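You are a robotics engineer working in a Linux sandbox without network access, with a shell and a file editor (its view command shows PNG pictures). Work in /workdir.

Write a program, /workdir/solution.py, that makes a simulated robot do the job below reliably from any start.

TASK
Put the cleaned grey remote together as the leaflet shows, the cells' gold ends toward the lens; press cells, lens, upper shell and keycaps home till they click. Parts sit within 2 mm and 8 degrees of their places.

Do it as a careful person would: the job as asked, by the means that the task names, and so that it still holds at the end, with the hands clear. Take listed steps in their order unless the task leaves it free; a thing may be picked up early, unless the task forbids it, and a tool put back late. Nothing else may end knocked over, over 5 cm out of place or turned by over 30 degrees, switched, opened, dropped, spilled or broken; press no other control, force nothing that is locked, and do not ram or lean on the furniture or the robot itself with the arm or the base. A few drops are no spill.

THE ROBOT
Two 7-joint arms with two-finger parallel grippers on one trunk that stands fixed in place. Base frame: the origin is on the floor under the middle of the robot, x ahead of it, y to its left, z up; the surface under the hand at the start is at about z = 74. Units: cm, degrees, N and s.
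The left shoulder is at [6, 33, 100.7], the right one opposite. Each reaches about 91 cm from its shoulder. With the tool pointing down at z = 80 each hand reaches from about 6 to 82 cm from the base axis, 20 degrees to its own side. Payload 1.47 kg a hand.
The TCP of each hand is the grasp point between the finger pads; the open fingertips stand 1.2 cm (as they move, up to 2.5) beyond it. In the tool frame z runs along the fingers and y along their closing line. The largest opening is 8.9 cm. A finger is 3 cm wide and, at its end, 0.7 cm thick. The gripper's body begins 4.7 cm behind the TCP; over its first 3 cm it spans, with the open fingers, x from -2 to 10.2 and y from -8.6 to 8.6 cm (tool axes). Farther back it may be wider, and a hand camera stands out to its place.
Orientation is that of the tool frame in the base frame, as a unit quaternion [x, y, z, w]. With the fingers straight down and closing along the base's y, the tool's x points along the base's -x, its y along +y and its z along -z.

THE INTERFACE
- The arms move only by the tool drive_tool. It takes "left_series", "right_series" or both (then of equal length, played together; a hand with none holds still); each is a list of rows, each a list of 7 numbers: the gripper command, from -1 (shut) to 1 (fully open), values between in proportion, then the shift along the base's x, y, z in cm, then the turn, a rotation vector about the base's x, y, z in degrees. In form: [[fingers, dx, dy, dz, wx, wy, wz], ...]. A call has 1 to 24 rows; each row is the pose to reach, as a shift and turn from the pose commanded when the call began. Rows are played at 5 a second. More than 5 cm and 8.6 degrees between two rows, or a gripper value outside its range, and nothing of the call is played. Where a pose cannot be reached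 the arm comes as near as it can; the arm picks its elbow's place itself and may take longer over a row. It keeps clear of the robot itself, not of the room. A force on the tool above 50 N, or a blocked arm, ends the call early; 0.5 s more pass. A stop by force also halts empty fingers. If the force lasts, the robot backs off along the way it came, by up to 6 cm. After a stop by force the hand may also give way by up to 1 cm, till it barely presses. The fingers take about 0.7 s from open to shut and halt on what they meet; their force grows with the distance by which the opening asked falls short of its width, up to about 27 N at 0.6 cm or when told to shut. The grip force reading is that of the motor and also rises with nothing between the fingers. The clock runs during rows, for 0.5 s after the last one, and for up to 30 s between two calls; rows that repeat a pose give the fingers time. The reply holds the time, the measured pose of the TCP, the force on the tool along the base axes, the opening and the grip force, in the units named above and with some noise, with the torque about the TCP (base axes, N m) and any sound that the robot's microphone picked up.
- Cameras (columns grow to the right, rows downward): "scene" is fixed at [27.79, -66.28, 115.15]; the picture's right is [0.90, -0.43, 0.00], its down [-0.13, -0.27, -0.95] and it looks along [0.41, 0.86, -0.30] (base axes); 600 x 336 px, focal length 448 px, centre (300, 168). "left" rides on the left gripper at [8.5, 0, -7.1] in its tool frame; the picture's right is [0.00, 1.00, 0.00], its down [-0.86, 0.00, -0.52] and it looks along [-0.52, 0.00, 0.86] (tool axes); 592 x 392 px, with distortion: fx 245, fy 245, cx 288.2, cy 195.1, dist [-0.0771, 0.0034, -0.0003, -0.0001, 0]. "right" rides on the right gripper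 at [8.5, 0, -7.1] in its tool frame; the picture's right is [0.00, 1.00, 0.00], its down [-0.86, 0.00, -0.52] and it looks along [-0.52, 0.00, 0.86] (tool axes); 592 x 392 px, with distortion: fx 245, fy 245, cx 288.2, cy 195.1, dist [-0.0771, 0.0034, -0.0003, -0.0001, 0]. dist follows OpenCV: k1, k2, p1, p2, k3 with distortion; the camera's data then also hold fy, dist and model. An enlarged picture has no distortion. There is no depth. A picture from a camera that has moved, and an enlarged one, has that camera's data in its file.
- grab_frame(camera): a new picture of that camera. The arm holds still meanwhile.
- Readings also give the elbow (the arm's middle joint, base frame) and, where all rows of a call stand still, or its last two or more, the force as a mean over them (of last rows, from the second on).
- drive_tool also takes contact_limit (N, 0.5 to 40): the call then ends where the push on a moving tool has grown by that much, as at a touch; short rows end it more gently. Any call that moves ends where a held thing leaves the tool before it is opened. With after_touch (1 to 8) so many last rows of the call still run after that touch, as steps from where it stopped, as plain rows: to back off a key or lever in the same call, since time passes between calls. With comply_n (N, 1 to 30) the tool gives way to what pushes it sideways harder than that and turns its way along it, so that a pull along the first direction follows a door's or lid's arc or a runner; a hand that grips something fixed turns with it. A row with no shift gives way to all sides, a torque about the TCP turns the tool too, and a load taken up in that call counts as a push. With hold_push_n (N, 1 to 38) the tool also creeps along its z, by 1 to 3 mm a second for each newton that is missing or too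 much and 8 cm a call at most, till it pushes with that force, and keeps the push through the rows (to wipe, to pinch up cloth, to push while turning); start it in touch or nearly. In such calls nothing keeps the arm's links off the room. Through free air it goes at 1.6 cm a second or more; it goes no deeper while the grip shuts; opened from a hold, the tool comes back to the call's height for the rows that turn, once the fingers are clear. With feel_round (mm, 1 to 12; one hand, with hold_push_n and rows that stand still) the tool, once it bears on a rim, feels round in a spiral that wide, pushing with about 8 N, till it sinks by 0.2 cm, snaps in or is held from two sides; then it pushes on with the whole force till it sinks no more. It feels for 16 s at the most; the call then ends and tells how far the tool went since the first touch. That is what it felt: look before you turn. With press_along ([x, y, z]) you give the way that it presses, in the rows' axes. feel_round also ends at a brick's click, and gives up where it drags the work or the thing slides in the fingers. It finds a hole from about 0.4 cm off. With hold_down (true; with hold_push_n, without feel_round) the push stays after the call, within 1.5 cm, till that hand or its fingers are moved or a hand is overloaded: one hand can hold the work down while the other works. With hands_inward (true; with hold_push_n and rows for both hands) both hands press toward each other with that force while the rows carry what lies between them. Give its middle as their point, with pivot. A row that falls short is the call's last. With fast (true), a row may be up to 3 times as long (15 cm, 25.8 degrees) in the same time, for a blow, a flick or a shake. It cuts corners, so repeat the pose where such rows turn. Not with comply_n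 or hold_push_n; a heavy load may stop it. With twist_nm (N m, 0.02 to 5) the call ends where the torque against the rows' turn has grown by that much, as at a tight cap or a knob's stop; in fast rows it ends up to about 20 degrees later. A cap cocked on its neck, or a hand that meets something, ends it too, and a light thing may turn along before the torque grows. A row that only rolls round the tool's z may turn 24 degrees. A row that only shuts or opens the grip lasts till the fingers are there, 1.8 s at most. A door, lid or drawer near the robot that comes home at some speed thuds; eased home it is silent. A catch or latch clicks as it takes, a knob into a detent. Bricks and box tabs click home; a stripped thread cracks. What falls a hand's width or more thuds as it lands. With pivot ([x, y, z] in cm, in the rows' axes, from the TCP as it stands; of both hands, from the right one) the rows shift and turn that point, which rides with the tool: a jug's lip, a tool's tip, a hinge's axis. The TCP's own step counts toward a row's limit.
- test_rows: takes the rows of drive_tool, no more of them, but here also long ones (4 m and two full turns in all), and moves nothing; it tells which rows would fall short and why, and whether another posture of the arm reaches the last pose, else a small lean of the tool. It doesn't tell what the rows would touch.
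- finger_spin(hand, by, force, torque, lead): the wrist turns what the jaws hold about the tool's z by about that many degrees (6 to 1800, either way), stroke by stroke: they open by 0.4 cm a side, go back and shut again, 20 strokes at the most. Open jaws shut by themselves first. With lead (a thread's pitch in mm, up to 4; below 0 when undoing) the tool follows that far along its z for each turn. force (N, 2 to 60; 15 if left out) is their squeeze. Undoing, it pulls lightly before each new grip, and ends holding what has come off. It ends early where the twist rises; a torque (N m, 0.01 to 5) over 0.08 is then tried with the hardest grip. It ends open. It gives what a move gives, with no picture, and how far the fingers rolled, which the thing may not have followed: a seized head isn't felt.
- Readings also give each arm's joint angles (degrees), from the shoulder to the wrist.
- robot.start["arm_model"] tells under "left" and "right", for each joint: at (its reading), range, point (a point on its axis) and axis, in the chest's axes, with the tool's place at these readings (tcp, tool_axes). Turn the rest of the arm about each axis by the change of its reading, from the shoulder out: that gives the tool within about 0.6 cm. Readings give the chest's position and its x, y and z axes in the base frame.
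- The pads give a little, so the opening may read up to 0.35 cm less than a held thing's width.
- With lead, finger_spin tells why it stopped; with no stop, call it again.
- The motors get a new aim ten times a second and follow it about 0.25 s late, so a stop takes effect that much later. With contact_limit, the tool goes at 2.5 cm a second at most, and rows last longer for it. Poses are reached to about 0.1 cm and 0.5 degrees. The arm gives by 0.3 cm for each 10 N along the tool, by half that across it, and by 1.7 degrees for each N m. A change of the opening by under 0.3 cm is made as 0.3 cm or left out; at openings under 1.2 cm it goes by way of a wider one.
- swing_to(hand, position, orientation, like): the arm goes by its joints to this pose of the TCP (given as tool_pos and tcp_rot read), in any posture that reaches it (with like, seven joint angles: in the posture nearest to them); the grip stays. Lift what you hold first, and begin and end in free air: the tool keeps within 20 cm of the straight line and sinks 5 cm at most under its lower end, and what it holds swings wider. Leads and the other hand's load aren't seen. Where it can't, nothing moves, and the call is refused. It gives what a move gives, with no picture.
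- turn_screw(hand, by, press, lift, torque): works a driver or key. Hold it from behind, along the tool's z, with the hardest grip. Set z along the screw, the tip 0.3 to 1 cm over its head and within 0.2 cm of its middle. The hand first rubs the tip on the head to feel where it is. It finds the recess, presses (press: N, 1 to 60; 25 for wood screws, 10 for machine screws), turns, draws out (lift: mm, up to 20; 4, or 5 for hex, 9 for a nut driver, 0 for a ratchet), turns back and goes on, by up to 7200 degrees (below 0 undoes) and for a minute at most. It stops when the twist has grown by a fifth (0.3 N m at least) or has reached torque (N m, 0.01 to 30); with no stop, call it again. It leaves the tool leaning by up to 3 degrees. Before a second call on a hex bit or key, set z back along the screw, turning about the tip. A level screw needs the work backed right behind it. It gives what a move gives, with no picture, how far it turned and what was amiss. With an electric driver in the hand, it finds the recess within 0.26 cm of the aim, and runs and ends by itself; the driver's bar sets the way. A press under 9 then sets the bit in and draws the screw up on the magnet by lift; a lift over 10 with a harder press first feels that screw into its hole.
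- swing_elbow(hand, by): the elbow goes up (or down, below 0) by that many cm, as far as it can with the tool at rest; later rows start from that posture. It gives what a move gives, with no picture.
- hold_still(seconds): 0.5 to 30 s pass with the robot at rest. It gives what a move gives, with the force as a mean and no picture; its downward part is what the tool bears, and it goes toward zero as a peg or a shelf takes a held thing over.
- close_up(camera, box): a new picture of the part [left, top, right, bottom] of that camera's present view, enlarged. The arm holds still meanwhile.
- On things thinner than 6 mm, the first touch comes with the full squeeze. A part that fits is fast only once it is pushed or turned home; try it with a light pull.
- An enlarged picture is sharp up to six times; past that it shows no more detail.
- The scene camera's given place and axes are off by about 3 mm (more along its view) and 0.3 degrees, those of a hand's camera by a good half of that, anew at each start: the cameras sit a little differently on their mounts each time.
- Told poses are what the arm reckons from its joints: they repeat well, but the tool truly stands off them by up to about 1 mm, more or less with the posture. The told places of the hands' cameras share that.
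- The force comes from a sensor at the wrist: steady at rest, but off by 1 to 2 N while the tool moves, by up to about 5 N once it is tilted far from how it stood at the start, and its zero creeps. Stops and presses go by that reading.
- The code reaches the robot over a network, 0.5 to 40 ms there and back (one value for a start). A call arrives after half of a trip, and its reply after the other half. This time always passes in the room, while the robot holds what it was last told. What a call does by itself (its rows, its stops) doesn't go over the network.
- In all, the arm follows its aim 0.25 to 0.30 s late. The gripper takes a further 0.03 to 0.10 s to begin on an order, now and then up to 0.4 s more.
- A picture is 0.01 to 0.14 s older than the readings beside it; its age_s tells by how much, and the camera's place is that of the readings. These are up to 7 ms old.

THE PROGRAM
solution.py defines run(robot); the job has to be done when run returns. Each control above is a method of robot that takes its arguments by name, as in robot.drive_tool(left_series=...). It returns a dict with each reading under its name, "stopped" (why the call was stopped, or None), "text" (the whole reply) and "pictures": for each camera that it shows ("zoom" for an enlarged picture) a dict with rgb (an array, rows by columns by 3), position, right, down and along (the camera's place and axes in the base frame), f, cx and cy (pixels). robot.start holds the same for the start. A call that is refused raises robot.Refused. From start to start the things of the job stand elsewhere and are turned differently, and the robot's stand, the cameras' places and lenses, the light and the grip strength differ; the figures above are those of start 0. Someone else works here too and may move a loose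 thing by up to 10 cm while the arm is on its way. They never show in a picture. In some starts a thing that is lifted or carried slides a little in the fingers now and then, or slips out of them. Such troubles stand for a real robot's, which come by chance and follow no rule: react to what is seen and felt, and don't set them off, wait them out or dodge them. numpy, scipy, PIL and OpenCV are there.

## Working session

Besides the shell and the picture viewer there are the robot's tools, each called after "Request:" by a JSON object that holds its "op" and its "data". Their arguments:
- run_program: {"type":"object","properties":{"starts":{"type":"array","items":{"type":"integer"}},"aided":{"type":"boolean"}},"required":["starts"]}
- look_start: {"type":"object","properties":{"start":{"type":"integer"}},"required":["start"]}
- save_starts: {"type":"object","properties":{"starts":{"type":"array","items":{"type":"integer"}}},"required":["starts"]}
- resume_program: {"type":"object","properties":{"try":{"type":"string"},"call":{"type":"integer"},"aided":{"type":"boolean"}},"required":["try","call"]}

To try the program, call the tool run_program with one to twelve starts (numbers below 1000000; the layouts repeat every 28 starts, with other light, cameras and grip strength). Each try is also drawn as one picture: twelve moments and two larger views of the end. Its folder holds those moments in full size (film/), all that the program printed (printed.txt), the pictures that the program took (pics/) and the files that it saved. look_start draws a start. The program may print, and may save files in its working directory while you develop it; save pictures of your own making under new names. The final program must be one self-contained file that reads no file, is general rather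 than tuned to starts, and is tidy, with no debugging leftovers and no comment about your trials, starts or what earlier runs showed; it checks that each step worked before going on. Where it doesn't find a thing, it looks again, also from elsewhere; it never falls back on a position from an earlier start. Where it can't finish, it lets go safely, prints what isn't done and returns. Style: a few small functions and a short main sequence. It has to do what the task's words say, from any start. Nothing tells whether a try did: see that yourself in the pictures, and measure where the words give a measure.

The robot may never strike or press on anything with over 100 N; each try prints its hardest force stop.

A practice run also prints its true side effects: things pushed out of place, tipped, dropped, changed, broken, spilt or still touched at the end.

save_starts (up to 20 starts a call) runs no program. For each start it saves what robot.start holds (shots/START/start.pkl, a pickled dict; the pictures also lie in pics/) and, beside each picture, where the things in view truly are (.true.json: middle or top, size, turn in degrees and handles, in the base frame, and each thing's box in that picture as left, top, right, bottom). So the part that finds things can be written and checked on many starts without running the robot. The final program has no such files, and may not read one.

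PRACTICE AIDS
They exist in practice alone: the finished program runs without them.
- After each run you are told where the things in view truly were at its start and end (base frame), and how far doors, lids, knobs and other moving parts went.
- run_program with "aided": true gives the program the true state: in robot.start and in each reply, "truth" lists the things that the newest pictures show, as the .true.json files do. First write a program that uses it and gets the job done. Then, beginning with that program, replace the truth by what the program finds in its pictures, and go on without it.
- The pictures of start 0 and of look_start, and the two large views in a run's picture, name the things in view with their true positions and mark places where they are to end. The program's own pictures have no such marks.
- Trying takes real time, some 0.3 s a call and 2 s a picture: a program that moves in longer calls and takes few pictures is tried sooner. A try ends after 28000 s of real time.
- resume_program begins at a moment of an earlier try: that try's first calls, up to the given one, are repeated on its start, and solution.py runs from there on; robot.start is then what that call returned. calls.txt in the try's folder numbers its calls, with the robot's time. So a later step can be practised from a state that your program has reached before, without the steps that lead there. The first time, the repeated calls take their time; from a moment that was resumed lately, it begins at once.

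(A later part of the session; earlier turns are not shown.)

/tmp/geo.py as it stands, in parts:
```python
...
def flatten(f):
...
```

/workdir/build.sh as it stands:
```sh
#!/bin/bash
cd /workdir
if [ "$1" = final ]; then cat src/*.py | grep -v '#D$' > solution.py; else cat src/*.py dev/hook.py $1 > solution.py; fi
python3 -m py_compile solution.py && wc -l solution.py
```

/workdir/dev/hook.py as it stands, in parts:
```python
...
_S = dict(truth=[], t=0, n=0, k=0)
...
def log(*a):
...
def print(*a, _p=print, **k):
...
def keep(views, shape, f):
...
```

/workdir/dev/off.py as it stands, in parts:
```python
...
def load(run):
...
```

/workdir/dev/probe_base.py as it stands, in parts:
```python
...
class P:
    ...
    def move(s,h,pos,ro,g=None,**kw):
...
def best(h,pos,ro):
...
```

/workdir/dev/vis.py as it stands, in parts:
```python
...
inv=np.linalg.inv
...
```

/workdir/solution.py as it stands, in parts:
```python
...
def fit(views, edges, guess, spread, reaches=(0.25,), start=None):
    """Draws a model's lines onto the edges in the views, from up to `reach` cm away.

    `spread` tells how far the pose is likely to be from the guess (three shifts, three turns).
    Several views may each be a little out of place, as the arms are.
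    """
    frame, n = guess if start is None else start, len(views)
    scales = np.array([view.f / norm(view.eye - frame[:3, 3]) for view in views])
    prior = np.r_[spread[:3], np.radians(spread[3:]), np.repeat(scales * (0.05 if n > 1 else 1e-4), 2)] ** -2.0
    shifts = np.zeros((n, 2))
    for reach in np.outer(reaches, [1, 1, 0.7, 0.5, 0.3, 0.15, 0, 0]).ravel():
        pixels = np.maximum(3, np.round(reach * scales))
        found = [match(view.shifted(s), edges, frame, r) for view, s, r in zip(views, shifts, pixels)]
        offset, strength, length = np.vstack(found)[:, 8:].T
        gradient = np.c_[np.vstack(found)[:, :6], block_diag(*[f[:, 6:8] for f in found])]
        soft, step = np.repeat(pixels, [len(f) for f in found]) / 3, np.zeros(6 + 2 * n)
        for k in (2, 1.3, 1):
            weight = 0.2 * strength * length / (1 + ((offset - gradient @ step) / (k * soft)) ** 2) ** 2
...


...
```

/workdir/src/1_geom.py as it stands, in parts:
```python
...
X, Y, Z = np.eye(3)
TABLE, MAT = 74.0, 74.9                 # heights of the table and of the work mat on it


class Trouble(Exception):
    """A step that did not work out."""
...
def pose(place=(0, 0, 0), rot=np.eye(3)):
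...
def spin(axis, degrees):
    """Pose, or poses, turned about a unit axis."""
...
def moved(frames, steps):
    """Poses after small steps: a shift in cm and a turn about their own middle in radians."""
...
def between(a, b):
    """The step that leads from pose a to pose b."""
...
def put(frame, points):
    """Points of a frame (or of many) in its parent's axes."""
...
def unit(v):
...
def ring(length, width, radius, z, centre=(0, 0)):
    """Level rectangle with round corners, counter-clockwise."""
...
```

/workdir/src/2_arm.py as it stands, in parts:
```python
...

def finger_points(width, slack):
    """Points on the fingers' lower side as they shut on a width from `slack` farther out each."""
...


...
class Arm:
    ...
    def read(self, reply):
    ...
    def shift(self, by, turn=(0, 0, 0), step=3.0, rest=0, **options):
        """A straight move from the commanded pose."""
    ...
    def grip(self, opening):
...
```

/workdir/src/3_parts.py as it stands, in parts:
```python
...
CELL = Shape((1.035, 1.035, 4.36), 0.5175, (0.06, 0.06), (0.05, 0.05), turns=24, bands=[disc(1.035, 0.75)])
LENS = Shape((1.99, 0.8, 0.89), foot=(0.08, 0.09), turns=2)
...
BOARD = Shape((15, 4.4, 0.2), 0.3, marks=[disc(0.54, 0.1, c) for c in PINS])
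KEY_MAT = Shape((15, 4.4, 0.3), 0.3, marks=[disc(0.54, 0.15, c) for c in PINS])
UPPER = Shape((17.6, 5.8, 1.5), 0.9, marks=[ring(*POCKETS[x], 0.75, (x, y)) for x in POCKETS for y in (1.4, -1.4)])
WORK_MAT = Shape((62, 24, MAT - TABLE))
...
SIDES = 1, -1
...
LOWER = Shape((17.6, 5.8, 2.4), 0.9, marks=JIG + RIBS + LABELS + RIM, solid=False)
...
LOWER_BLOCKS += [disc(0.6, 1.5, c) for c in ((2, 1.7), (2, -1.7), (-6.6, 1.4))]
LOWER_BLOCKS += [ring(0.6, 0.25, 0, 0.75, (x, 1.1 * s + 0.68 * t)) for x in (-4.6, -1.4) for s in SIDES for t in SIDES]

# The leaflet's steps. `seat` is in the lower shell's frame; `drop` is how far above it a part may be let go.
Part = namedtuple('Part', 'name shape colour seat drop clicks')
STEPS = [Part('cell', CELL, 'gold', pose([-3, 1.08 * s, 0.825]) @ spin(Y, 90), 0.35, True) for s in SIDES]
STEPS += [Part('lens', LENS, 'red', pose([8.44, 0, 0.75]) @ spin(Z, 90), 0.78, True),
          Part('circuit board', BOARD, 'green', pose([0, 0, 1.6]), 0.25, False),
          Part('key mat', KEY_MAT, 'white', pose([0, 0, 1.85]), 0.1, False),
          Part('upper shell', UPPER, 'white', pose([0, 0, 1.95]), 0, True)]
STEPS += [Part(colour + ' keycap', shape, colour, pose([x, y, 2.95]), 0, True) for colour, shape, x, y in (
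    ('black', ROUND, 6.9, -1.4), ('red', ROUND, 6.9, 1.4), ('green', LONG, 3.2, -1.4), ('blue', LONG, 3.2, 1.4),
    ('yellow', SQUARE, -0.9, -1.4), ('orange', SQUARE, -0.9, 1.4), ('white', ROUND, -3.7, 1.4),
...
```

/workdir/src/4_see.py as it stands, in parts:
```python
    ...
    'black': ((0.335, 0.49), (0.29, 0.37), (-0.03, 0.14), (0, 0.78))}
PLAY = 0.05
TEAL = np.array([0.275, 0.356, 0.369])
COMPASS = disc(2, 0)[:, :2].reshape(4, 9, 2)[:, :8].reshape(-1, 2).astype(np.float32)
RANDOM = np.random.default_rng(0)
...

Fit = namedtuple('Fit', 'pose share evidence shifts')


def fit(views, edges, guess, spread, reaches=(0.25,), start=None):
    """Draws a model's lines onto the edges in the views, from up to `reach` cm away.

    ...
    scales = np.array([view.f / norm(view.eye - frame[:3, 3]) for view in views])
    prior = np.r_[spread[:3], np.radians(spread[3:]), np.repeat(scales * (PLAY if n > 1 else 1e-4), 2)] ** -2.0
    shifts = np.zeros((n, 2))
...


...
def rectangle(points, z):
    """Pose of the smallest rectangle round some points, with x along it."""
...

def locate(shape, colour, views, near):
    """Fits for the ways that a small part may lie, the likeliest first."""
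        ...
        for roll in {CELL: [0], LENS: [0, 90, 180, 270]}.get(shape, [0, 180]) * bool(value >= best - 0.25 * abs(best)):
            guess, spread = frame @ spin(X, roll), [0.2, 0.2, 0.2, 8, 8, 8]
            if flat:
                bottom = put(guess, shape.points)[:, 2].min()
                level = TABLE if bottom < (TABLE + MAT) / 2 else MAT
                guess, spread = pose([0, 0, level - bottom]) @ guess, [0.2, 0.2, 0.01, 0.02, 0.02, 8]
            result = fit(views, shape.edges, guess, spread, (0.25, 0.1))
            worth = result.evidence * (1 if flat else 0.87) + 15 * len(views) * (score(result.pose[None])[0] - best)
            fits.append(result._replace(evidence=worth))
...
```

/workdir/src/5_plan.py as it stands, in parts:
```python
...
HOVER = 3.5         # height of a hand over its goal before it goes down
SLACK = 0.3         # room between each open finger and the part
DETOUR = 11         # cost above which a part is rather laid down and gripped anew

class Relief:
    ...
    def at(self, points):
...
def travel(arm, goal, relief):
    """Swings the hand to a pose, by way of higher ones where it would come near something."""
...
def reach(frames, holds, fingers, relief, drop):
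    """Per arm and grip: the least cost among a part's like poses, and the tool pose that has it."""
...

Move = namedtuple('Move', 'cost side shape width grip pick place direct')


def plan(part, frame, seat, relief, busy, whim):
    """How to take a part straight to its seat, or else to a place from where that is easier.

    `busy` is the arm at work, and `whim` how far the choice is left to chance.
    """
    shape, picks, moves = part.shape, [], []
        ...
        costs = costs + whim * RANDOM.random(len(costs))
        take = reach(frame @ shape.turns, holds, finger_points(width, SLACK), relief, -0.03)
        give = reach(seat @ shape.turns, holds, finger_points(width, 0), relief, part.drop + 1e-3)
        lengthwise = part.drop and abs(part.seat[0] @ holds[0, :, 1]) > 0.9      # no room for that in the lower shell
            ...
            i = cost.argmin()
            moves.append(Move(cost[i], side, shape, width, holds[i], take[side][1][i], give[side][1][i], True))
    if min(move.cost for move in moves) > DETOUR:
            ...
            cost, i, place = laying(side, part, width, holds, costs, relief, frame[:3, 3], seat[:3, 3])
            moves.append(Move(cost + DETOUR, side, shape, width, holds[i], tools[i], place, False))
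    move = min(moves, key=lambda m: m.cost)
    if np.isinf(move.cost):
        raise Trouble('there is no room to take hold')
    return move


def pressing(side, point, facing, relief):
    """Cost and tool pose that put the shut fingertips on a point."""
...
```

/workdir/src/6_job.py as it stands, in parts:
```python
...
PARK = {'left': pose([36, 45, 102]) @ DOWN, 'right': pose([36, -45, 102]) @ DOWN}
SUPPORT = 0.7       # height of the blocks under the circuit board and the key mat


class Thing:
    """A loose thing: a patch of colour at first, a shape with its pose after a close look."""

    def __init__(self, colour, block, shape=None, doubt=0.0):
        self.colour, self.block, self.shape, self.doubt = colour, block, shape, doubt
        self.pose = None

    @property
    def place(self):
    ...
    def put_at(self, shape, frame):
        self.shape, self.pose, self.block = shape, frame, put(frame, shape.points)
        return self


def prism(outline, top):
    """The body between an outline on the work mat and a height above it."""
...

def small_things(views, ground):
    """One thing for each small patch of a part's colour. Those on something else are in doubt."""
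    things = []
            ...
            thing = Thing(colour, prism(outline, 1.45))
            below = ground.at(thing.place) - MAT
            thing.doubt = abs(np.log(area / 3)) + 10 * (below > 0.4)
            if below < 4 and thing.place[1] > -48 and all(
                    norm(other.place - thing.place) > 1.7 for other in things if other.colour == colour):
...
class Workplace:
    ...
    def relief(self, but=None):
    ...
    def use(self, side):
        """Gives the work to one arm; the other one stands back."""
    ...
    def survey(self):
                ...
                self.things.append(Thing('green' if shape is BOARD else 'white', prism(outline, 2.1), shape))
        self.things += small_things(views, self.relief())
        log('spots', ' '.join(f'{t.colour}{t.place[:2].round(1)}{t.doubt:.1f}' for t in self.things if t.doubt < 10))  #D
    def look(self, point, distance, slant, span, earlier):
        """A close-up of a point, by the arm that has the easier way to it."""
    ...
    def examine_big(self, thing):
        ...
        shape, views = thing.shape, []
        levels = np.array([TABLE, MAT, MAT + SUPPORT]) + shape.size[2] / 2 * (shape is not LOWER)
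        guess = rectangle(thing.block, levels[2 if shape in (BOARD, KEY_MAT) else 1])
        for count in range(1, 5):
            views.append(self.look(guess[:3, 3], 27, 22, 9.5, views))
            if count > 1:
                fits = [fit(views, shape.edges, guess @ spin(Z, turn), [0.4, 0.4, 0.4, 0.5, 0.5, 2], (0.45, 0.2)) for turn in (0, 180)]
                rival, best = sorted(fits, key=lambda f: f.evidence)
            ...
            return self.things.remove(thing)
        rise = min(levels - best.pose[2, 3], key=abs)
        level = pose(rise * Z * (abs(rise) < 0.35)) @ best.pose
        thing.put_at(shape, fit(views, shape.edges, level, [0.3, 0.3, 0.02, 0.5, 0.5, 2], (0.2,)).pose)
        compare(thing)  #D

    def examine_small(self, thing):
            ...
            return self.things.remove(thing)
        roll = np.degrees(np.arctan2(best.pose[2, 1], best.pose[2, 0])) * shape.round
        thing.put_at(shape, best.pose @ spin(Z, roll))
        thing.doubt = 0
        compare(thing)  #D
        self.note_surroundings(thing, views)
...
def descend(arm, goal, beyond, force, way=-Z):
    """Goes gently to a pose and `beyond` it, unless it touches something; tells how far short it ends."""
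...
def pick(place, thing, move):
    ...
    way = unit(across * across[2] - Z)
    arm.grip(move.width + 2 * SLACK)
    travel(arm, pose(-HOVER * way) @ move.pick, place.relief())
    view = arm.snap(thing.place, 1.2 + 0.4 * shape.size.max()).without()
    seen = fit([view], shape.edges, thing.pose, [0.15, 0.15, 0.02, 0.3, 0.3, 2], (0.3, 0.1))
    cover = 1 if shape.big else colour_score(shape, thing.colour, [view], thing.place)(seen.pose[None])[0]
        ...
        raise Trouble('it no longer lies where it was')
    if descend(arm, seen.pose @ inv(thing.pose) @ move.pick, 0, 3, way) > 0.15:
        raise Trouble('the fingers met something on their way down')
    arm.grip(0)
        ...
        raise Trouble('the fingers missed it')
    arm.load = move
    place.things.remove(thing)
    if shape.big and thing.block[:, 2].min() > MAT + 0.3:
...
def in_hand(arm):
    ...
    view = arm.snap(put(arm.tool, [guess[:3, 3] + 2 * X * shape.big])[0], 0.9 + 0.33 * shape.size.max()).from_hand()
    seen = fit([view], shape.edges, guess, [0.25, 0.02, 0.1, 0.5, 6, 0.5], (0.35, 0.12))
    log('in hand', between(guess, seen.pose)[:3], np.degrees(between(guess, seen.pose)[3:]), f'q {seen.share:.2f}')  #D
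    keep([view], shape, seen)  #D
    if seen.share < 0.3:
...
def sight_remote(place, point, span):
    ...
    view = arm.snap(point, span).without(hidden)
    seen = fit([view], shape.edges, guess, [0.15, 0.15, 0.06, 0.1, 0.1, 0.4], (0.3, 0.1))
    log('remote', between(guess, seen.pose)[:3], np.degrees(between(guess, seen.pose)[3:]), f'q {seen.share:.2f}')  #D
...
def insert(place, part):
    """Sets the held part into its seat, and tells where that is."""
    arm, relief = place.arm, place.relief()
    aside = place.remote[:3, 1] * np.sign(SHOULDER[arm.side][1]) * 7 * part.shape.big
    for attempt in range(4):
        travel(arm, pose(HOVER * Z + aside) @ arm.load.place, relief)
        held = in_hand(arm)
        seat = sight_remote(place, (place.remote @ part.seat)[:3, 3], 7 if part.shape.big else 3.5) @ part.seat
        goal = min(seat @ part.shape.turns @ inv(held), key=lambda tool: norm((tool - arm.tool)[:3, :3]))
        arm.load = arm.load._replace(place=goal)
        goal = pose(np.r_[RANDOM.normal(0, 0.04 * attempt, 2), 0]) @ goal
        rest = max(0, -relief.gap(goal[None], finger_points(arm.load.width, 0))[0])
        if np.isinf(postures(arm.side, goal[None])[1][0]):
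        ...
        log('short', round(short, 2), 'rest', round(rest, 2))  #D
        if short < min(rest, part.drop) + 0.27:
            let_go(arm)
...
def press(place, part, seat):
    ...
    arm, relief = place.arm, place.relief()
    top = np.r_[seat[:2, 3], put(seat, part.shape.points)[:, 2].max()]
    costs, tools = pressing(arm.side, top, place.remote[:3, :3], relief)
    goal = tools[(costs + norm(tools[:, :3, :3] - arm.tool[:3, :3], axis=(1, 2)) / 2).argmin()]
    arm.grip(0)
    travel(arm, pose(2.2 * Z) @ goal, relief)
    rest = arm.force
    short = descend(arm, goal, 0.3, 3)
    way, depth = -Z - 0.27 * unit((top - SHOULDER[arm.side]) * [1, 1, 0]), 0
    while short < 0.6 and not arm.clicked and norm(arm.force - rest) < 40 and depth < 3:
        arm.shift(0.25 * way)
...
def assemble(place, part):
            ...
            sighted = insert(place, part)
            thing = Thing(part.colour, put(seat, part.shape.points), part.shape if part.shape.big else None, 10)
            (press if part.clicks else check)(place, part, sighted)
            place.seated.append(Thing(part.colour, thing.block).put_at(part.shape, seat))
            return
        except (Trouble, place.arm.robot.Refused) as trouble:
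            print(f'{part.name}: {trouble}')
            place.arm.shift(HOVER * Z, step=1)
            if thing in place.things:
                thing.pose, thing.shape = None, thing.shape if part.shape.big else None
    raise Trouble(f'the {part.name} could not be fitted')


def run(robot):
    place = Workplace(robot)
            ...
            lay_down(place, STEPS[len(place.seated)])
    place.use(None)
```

```bash
cd /workdir; python3 - <<'E'
def sub(p,*pairs):
    s=open(p).read()
    for a,b in pairs:
        assert s.count(a)==1,(p,a,s.count(a)); s=s.replace(a,b)
    open(p,'w').write(s)
open('/tmp/sub.py','w').write('''
def sub(p,*pairs):
    p='/workdir/'+p; s=open(p).read()
    for a,b in pairs:
        assert s.count(a)==1,(p,a,s.count(a)); s=s.replace(a,b)
    open(p,'w').write(s)
''')
sub('src/4_see.py',("(PLAY if n > 1","(0.05 if n > 1"),("PLAY = 0.05\n",""),
('''def locate(shape''','''def flatten(shape, frame):
    """The nearest pose in which a part lies flat on the table, the work mat or, if it is a plate, its supports."""
    up = frame[2, :3]
    faces = np.array([unit(up * [1, 1, 0]), Z] if shape.round else [X, Y, Z])
    face = frame[:3, :3] @ faces[abs(faces @ up).argmax()]
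    frame = moved(frame, np.r_[0, 0, 0, unit(np.cross(face * face[2], Z)) * np.arccos(min(1, abs(face[2])))])
    bottom = put(frame, shape.points)[:, 2].min() + shape.size[2] / 2 * (shape is LOWER)
    rises = np.array([TABLE, MAT, MAT + SUPPORT * (shape in (BOARD, KEY_MAT))]) - bottom
    return pose(min(rises, key=abs) * Z) @ frame


def locate(shape'''),
('''            guess, spread = frame @ spin(X, roll), [0.2, 0.2, 0.2, 8, 8, 8]
            if flat:
                bottom = put(guess, shape.points)[:, 2].min()
                level = TABLE if bottom < (TABLE + MAT) / 2 else MAT
                guess, spread = pose([0, 0, level - bottom]) @ guess, [0.2, 0.2, 0.01, 0.02, 0.02, 8]
            result = fit(views, shape.edges, guess, spread, (0.25, 0.1))
''','''            guess = frame @ spin(X, roll)
            result = fit(views, shape.edges, *((flatten(shape, guess), FLAT) if flat else (guess, FREE)), (0.25, 0.1))
'''),
('''Fit = namedtuple('Fit', 'pose share evidence shifts')
''','''Fit = namedtuple('Fit', 'pose share evidence shifts')
FLAT, FREE = [0.2, 0.2, 0.005, 0.02, 0.02, 5], [0.2, 0.2, 0.2, 8, 8, 8]       # spreads for `fit`
'''))
open('src/4_see.py','a').write('''

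def at_rest(views, shape, frame):
    """A fitted pose, made quite flat where it nearly is."""
    flat = flatten(shape, frame)
    step = between(frame, flat)
    if abs(step[2]) > 0.2 + 0.1 * shape.big or norm(step[3:]) * shape.size.max() > 0.15 + 0.3 * shape.big:
        return frame
    return fit(views, shape.edges, flat, FLAT, (0.2,)).pose
''')
sub('src/1_geom.py',("""TABLE, MAT = 74.0, 74.9                 # heights of the table and of the work mat on it
""","""TABLE, MAT = 74.0, 74.9                 # heights of the table and of the work mat on it
SUPPORT = 0.7                           # height of the blocks under the circuit board and the key mat
"""))
sub('src/3_parts.py',
("""# The leaflet's steps. `seat` is in the lower shell's frame; `drop` is how far above it a part may be let go.
Part = namedtuple('Part', 'name shape colour seat drop clicks')
STEPS = [Part('cell', CELL, 'gold', pose([-3, 1.08 * s, 0.825]) @ spin(Y, 90), 0.35, True) for s in SIDES]
STEPS += [Part('lens', LENS, 'red', pose([8.44, 0, 0.75]) @ spin(Z, 90), 0.78, True),
          Part('circuit board', BOARD, 'green', pose([0, 0, 1.6]), 0.25, False),
          Part('key mat', KEY_MAT, 'white', pose([0, 0, 1.85]), 0.1, False),
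          Part('upper shell', UPPER, 'white', pose([0, 0, 1.95]), 0, True)]
STEPS += [Part(colour + ' keycap', shape, colour, pose([x, y, 2.95]), 0, True) for colour, shape, x, y in (
""","""# The leaflet's steps. `seat` is in the lower shell's frame. A part that clicks stands `proud` of it
# until it is pressed, and where the fingers have no room it may be let go from `drop` higher.
Part = namedtuple('Part', 'name shape colour seat proud drop')
STEPS = [Part('cell', CELL, 'gold', pose([-3.04, 1.08 * s, 0.825]) @ spin(Y, 90), 0.45, 0.05) for s in SIDES]
STEPS += [Part('lens', LENS, 'red', pose([8.44, 0, 0.75]) @ spin(Z, 90), 0.1, 0.68),
          Part('circuit board', BOARD, 'green', pose([0, 0, 1.6]), 0, 0.25),
          Part('key mat', KEY_MAT, 'white', pose([0, 0, 1.85]), 0, 0.1),
          Part('upper shell', UPPER, 'white', pose([0, 0, 1.95]), 0.1, 0)]
STEPS += [Part(colour + ' keycap', shape, colour, pose([x, y, 2.95]), 0.1, 0) for colour, shape, x, y in (
"""),
("LOWER_BLOCKS += [ring(0.6, 0.25, 0, 0.75, (x, 1.1 * s + 0.68 * t)) for x in (-4.6, -1.4) for s in SIDES for t in SIDES]\n",
 "LOWER_BLOCKS += [ring(0.6, 0.25, 0, 0.85, (x, 1.1 * s + 0.68 * t)) for x in (-4.6, -1.4) for s in SIDES for t in SIDES]\nLOWER_BLOCKS += [ring(0.2, 0.8, 0, 1.2, (x, 1.1 * s)) for x in (-5.4, -0.6) for s in SIDES]\n"))
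sub('src/5_plan.py',
("SLACK = 0.3         # room between each open finger and the part\n",""),
("'cost side shape width grip pick place direct')","'cost side shape width slack grip pick place direct')"),
('''def plan(part, frame, seat, relief, busy, whim):''','''def plan(part, frame, seat, relief, busy, whim, slack=0.3):'''),
('''    `busy` is the arm at work, and `whim` how far the choice is left to chance.
''','''    `busy` is the arm at work, `whim` how far the choice is left to chance, and `slack` the room
    between each open finger and the part.
'''),
("finger_points(width, SLACK)","finger_points(width, slack)"),
("give = reach(seat @ shape.turns,","give = reach(pose(part.proud * Z) @ seat @ shape.turns,"),
("shape, width, holds[i], take","shape, width, slack, holds[i], take"),
("shape, width, holds[i], tools[i]","shape, width, slack, holds[i], tools[i]"),
('''    if np.isinf(move.cost):
        raise Trouble('there is no room to take hold')
    return move
''','''    if np.isfinite(move.cost):
        return move
    if slack > 0.2:
        return plan(part, frame, seat, relief, busy, whim, 0.1)
    raise Trouble('there is no room to take hold')
'''))
sub('src/6_job.py',
("SUPPORT = 0.7       # height of the blocks under the circuit board and the key mat\n",""),
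('''def small_things(views, ground):
    """One thing for each small patch of a part's colour. Those on something else are in doubt."""''','''def small_things(views, ground, mat):
    """One thing for each small patch of a part's colour. Those on something else or far off are in doubt."""'''),
('''            below = ground.at(thing.place) - MAT
            thing.doubt = abs(np.log(area / 3)) + 10 * (below > 0.4)
''','''            below = np.median(ground.at(outline)) - MAT
            beyond = norm(np.maximum(0, abs(put(inv(mat), [thing.place])[0]) - WORK_MAT.size / 2))
            thing.doubt = abs(np.log(area / 3)) + beyond / 5 + 10 * (below > 0.2)
'''),
("small_things(views, self.relief())","small_things(views, self.relief(), self.mat)"),
('''        levels = np.array([TABLE, MAT, MAT + SUPPORT]) + shape.size[2] / 2 * (shape is not LOWER)
        guess = rectangle(thing.block, levels[2 if shape in (BOARD, KEY_MAT) else 1])
''','''        guess = rectangle(thing.block, MAT + 0.8 * (shape is not LOWER))
'''),
('''        rise = min(levels - best.pose[2, 3], key=abs)
        level = pose(rise * Z * (abs(rise) < 0.35)) @ best.pose
        thing.put_at(shape, fit(views, shape.edges, level, [0.3, 0.3, 0.02, 0.5, 0.5, 2], (0.2,)).pose)
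''','''        thing.put_at(shape, at_rest(views, shape, best.pose))
'''),
("[0.4, 0.4, 0.4, 0.5, 0.5, 2]","[0.4, 0.4, 0.4, 2, 2, 2]"),
('''        roll = np.degrees(np.arctan2(best.pose[2, 1], best.pose[2, 0])) * shape.round
        thing.put_at(shape, best.pose @ spin(Z, roll))
''','''        frame = at_rest(views, shape, best.pose)
        thing.put_at(shape, frame @ spin(Z, np.degrees(np.arctan2(frame[2, 1], frame[2, 0])) * shape.round))
'''),
("    arm.grip(move.width + 2 * SLACK)\n    travel","    arm.grip(move.width + 2 * move.slack)\n    travel"),
("[0.15, 0.15, 0.02, 0.3, 0.3, 2], (0.3, 0.1))","FLAT, (0.3, 0.1))"),
('''    if descend(arm, seen.pose @ inv(thing.pose) @ move.pick, 0, 3, way) > 0.15:
''','''    goal = seen.pose @ inv(thing.pose) @ move.pick
    if descend(arm, goal, 0, 3, way) > 0.2:
'''),
("        arm.grip(move.width + 2 * SLACK)\n","        arm.grip(move.width + 2 * move.slack)\n"),
("    arm.load = move\n","    arm.load = move._replace(grip=move.grip @ pose((inv(goal) @ arm.tool)[:3, 3] * [1, 0, 1]))\n"),
('''    seen = fit([view], shape.edges, guess, [0.25, 0.02, 0.1, 0.5, 6, 0.5], (0.35, 0.12))
    log('in hand', between(guess, seen.pose)[:3], np.degrees(between(guess, seen.pose)[3:]), f'q {seen.share:.2f}')  #D
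''','''    seen = fit([view], shape.edges, guess, [0.1, 0.02, 0.003, 0.3, 0.1, 0.3], (0.15,))
    slid = fit([view], shape.edges, guess, [0.3, 0.02, 0.3, 0.3, 8, 0.3], (0.6, 0.3, 0.12))
    log('in hand', between(guess, seen.pose)[:3], f'q {seen.share:.2f}', between(guess, slid.pose)[:3], f'pitch {np.degrees(between(guess, slid.pose)[4]):.1f} q {slid.share:.2f}')  #D
    if shape.big or slid.share > seen.share + 0.12 or abs(seen.pose - guess)[0, 3] > 0.16:
        seen = slid
        if not shape.big: log('SLID')  #D
'''),
("[0.15, 0.15, 0.06, 0.1, 0.1, 0.4]","[0.15, 0.15, 0.003, 0.02, 0.02, 0.4]"),
("    for attempt in range(4):\n        travel(arm, pose(HOVER * Z + aside)","    for offset in (0, 0.09, -0.09, 0.17, -0.17):        # along the line of sight, where the camera is least sure\n        travel(arm, pose(HOVER * Z + aside)"),
('''        goal = min(seat @ part.shape.turns @ inv(held), key=lambda tool: norm((tool - arm.tool)[:3, :3]))
        arm.load = arm.load._replace(place=goal)
        goal = pose(np.r_[RANDOM.normal(0, 0.04 * attempt, 2), 0]) @ goal
''','''        tools = pose(part.proud * Z) @ seat @ part.shape.turns @ inv(held)
        goal = min(tools, key=lambda tool: norm((tool - arm.tool)[:3, :3]))
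        arm.load = arm.load._replace(place=goal)
        goal = pose(offset * unit(goal[:3, 0] * [1, 1, 0])) @ goal
'''),
("        if short < min(rest, part.drop) + 0.27:","        if short < min(rest, part.drop + 0.1) + 0.2:"),
("    top = np.r_[seat[:2, 3], put(seat, part.shape.points)[:, 2].max()]\n","    top = np.r_[seat[:2, 3], put(seat, part.shape.points)[:, 2].max() + part.proud]\n"),
("while short < 0.6 and","while short < 0.35 and"),
("    short = descend(arm, goal, 0.3, 3)\n","    short = descend(arm, goal, 0.4, 3)\n"),
('''            thing = Thing(part.colour, put(seat, part.shape.points), part.shape if part.shape.big else None, 10)
            (press if part.clicks else check)(place, part, sighted)
            place.seated.append(Thing(part.colour, thing.block).put_at(part.shape, seat))
            return
''','''            (press if part.proud else check)(place, part, sighted)
            place.seated.append(thing.put_at(part.shape, seat))
            return
'''),
('''            place.arm.shift(HOVER * Z, step=1)
            if thing in place.things:
                thing.pose, thing.shape = None, thing.shape if part.shape.big else None
''','''            if thing in place.things:
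                thing.forget()
            elif thing and not place.arm.load:
                place.things.append(thing.forget(put(place.arm.tool, [[0, 0, 2.5]])[0]))
            place.arm.shift(HOVER * Z, step=1)
'''),
('''        self.shape, self.pose, self.block = shape, frame, put(frame, shape.points)
        return self
''','''        self.shape, self.pose, self.block, self.doubt = shape, frame, put(frame, shape.points), 0
        return self

    def forget(self, below=None):
        """Marks it for a new look, where it was or below a point."""
        if below is not None:
            self.block = prism(self.block + below - self.place, min(below[2] - MAT, 2.5))
        self.pose, self.shape = None, self.shape if self.shape and self.shape.big else None
        return self
'''),
("        thing.doubt = 0\n",""),
("def __init__(self, colour, block, shape=None, doubt=0.0):\n        self.colour, self.block, self.shape, self.doubt = colour, block, shape, doubt\n        self.pose = None\n",
 "def __init__(self, colour, block, shape=None):\n        self.colour, self.block, self.shape = colour, block, shape\n        self.pose, self.doubt = None, 0\n"),
("    place.use(None)\n","    place.use(None)\n    final(place)  #D\n"))
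E
cat >> dev/hook.py <<'E'
def final(place):
    try:
        v = place.look(place.remote[:3, 3] + 2 * Z, 24, 25, 7, [])
        keep([v], UPPER, Fit(place.remote @ pose([0, 0, 1.95]), 0, 0, np.zeros((1, 2))))
        import os; os.rename(f"k{_S['n']:04d}.jpg", 'k9999.jpg')
    except Exception as e: print('final', e)
E
cat > lg.py <<'E'
import sys,glob,re
for run in sorted(sum([glob.glob('/workdir/runs/'+a+'*') for a in sys.argv[1:]],[])):
    L=open(run+'/dev.log').read().split('\n'); print('==',run.split('/')[-1]); prev=''; tries=0
    for l in L:
        b=re.sub(r' \d+s\]',']',l); b=re.sub(r'\s+',' ',b).replace('[ ','['); show=False
        if '!!!' in l or 'STOP' in l or 'absent' in l or 'direct False' in l or 'thud' in l: show=True
        if 'SLID' in l: b=prev; show=True
        m=re.search(r'truth .* err \[(.*)\] tilt (\S+) (\d+)',l)
        if m:
            e=max(abs(float(x)) for x in m[1].split()); n=re.search(r' n (\d)',prev)
            if e>0.2 or ('cell' not in l and abs(float(m[2])-float(m[3]))>4) or (n and int(n[1])>3): show=True; b=re.sub(r'small \w+ \[.*?\]','',prev)+b[b.index(']')+1:].replace(' keycap','')
        if re.search(r'\] short',l):
            tries+=1; sh.append(l.split()[3])
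        if 'PLAN' in l: tries=0; sh=[]; name=' '.join(l.split()[3:5])
        if ('pressed' in l or '] check' in l) and tries>1: show=True; b=b[:b.index(']')+1]+f' {name} shorts '+' '.join(sh)
        if 'spots' in l and len(sys.argv)>1 and int(l[1:l.index(' ')])>60: show=True; b=b[:b.index(']')+1]+' survey'
        if show: print(b[:170])
        prev=re.sub(r'\s+',' ',re.sub(r' \d+s\]',']',l)).replace('[ ','[')
E
python3 /tmp/t1.py | grep -v keycap | tail -18; ./build.sh; python3 lg.py 018 | head -30
```

```text
57 5 cell right 2.6 1.035 True [-0.     0.     2.112] tilts 0 0 tips 0.90 0.3s press 0.1 tilt 0
57 5 cell right 2.3 1.035 True [0.    0.    2.112] tilts 0 0 tips 0.90 0.3s press 0.1 tilt 0
57 5 lens right 4.9 1.99 True [ 0.    -0.     2.499] tilts 8 8 tips 0.67 0.2s press 1.4 tilt 10
57 5 circuit board left 3.2 4.4 True [-0.    -0.     2.044] tilts 0 0 tips 1.30 0.1s press 0.1 tilt 0
57 5 key mat left 1.9 4.4 True [-0.    -0.     1.969] tilts 0 0 tips 1.47 0.1s press 0.1 tilt 0
57 5 upper shell left 0.3 5.8 True [-0.    -0.     1.748] tilts 0 0 tips 1.67 0.1s press 0.1 tilt 0
67 15 cell left 5.5 1.035 True [-1.     0.     2.712] tilts 15 15 tips 0.88 0.3s press 0.1 tilt 0
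67 15 cell right 4.0 1.035 True [-1.2    0.     2.187] tilts 15 21 tips 0.64 0.3s press 2.1 tilt 20
67 15 lens right 10.0 1.99 True [-1.    -0.     2.799] tilts 53 53 tips 0.69 0.2s press inf tilt 0
67 15 circuit board left 3.2 4.4 True [-0.    -0.     2.044] tilts 0 0 tips 1.30 0.1s press 0.1 tilt 0
67 15 key mat left 1.8 4.4 True [-0.    -0.     1.969] tilts 0 0 tips 1.47 0.1s press 0.1 tilt 0
67 15 upper shell left 0.3 5.8 True [-0.    -0.     1.748] tilts 0 0 tips 1.67 0.2s press 0.1 tilt 0
67 -5 cell right 2.2 1.035 True [0.    0.    2.112] tilts 0 0 tips 0.90 0.3s press 0.1 tilt 0
67 -5 cell right 2.4 1.035 True [0.    0.    2.112] tilts 0 0 tips 0.90 0.3s press 0.1 tilt 0
67 -5 lens right 5.4 1.99 True [-0.    -0.     2.649] tilts 15 15 tips 0.65 0.2s press 2.0 tilt 20
67 -5 circuit board left 4.9 4.4 True [ 1.    -0.     2.044] tilts 0 0 tips 1.30 0.1s press 1.4 tilt 10
67 -5 key mat left 3.4 4.4 True [-0.6   -0.     2.044] tilts 8 8 tips 1.45 0.1s press 1.4 tilt 10
67 -5 upper shell left 1.1 5.8 True [0.    0.    1.823] tilts 8 8 tips 1.58 0.2s press 1.4 tilt 10
1239 solution.py
== 018_start5
[44]  n 2 tilt 89 q 0.72 ev 176 0 truth black and gold cell [73.0, -25.0, 74.5] err [-0.03 -0.14 0.21] tilt 108 89
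[83] cell right shorts 0.49 0.52
[88]  n 2 tilt 90 q 0.73 ev 186 0 truth black and gold cell [66.0, -13.8, 75.4] err [-0.07 -0.21 -0.21] tilt 0 90
[88] PLAN cell right cost 12.1 w 4.38 direct False [0. 0. 2.35] tilts 0 15
[159] cell right shorts 0.49 0.33 0.26
[160] !!! cell: it does not click home
[187] survey
[219] !!! cell: there is no room to take hold
[230]  n 5 tilt 87 q 0.47 ev 170 0 truth black and gold cell [54.4, 8.9, 76.2] err [-0.17 -0.33 0.3 ] tilt 13 87
[233] !!! cell: it no longer lies where it was
[266] survey
[294] !!! cell: there is no room to take hold
[337] !!! cell: it does not go into its seat
[406] cell right shorts 0.71 0.59 0.75 0.38
[421]  n 5 tilt 0 q 0.65 ev 310 291 truth dark red lens [54.3, -20.4, 75.3] err [0. -0.01 0.04] tilt 0 0
[597] absent green [93.7 -7.84 75.62]
[866] absent white [40.28 -41.63 75.62]
[903] !!! seated 16 calls 903 robot s 1138 real s 1229
```

```bash
cd /workdir; python3 - <<'E'
exec(open('/tmp/sub.py').read())
sub('src/6_job.py',
('''    arm, relief = place.arm, place.relief()
    top = np.r_''','''    relief, options = place.relief(), []
    top = np.r_'''),
('''    costs, tools = pressing(arm.side, top, place.remote[:3, :3], relief)
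    goal = tools[(costs + norm(tools[:, :3, :3] - arm.tool[:3, :3], axis=(1, 2)) / 2).argmin()]
    arm.grip(0)
''','''    for side, arm in place.arms.items():
        costs, tools = pressing(side, top, place.remote[:3, :3], relief)
        costs += norm(tools[:, :3, :3] - arm.tool[:3, :3], axis=(1, 2)) / 2 + 2 * (arm is not place.arm)
        options.append((costs.min(), side, tools[costs.argmin()]))
    _, side, goal = min(options)
    clicked = place.arm.clicked
    arm = place.use(side)
    arm.clicked = clicked
    arm.grip(0)
'''))
E
./build.sh
```

```text
1245 solution.py
```

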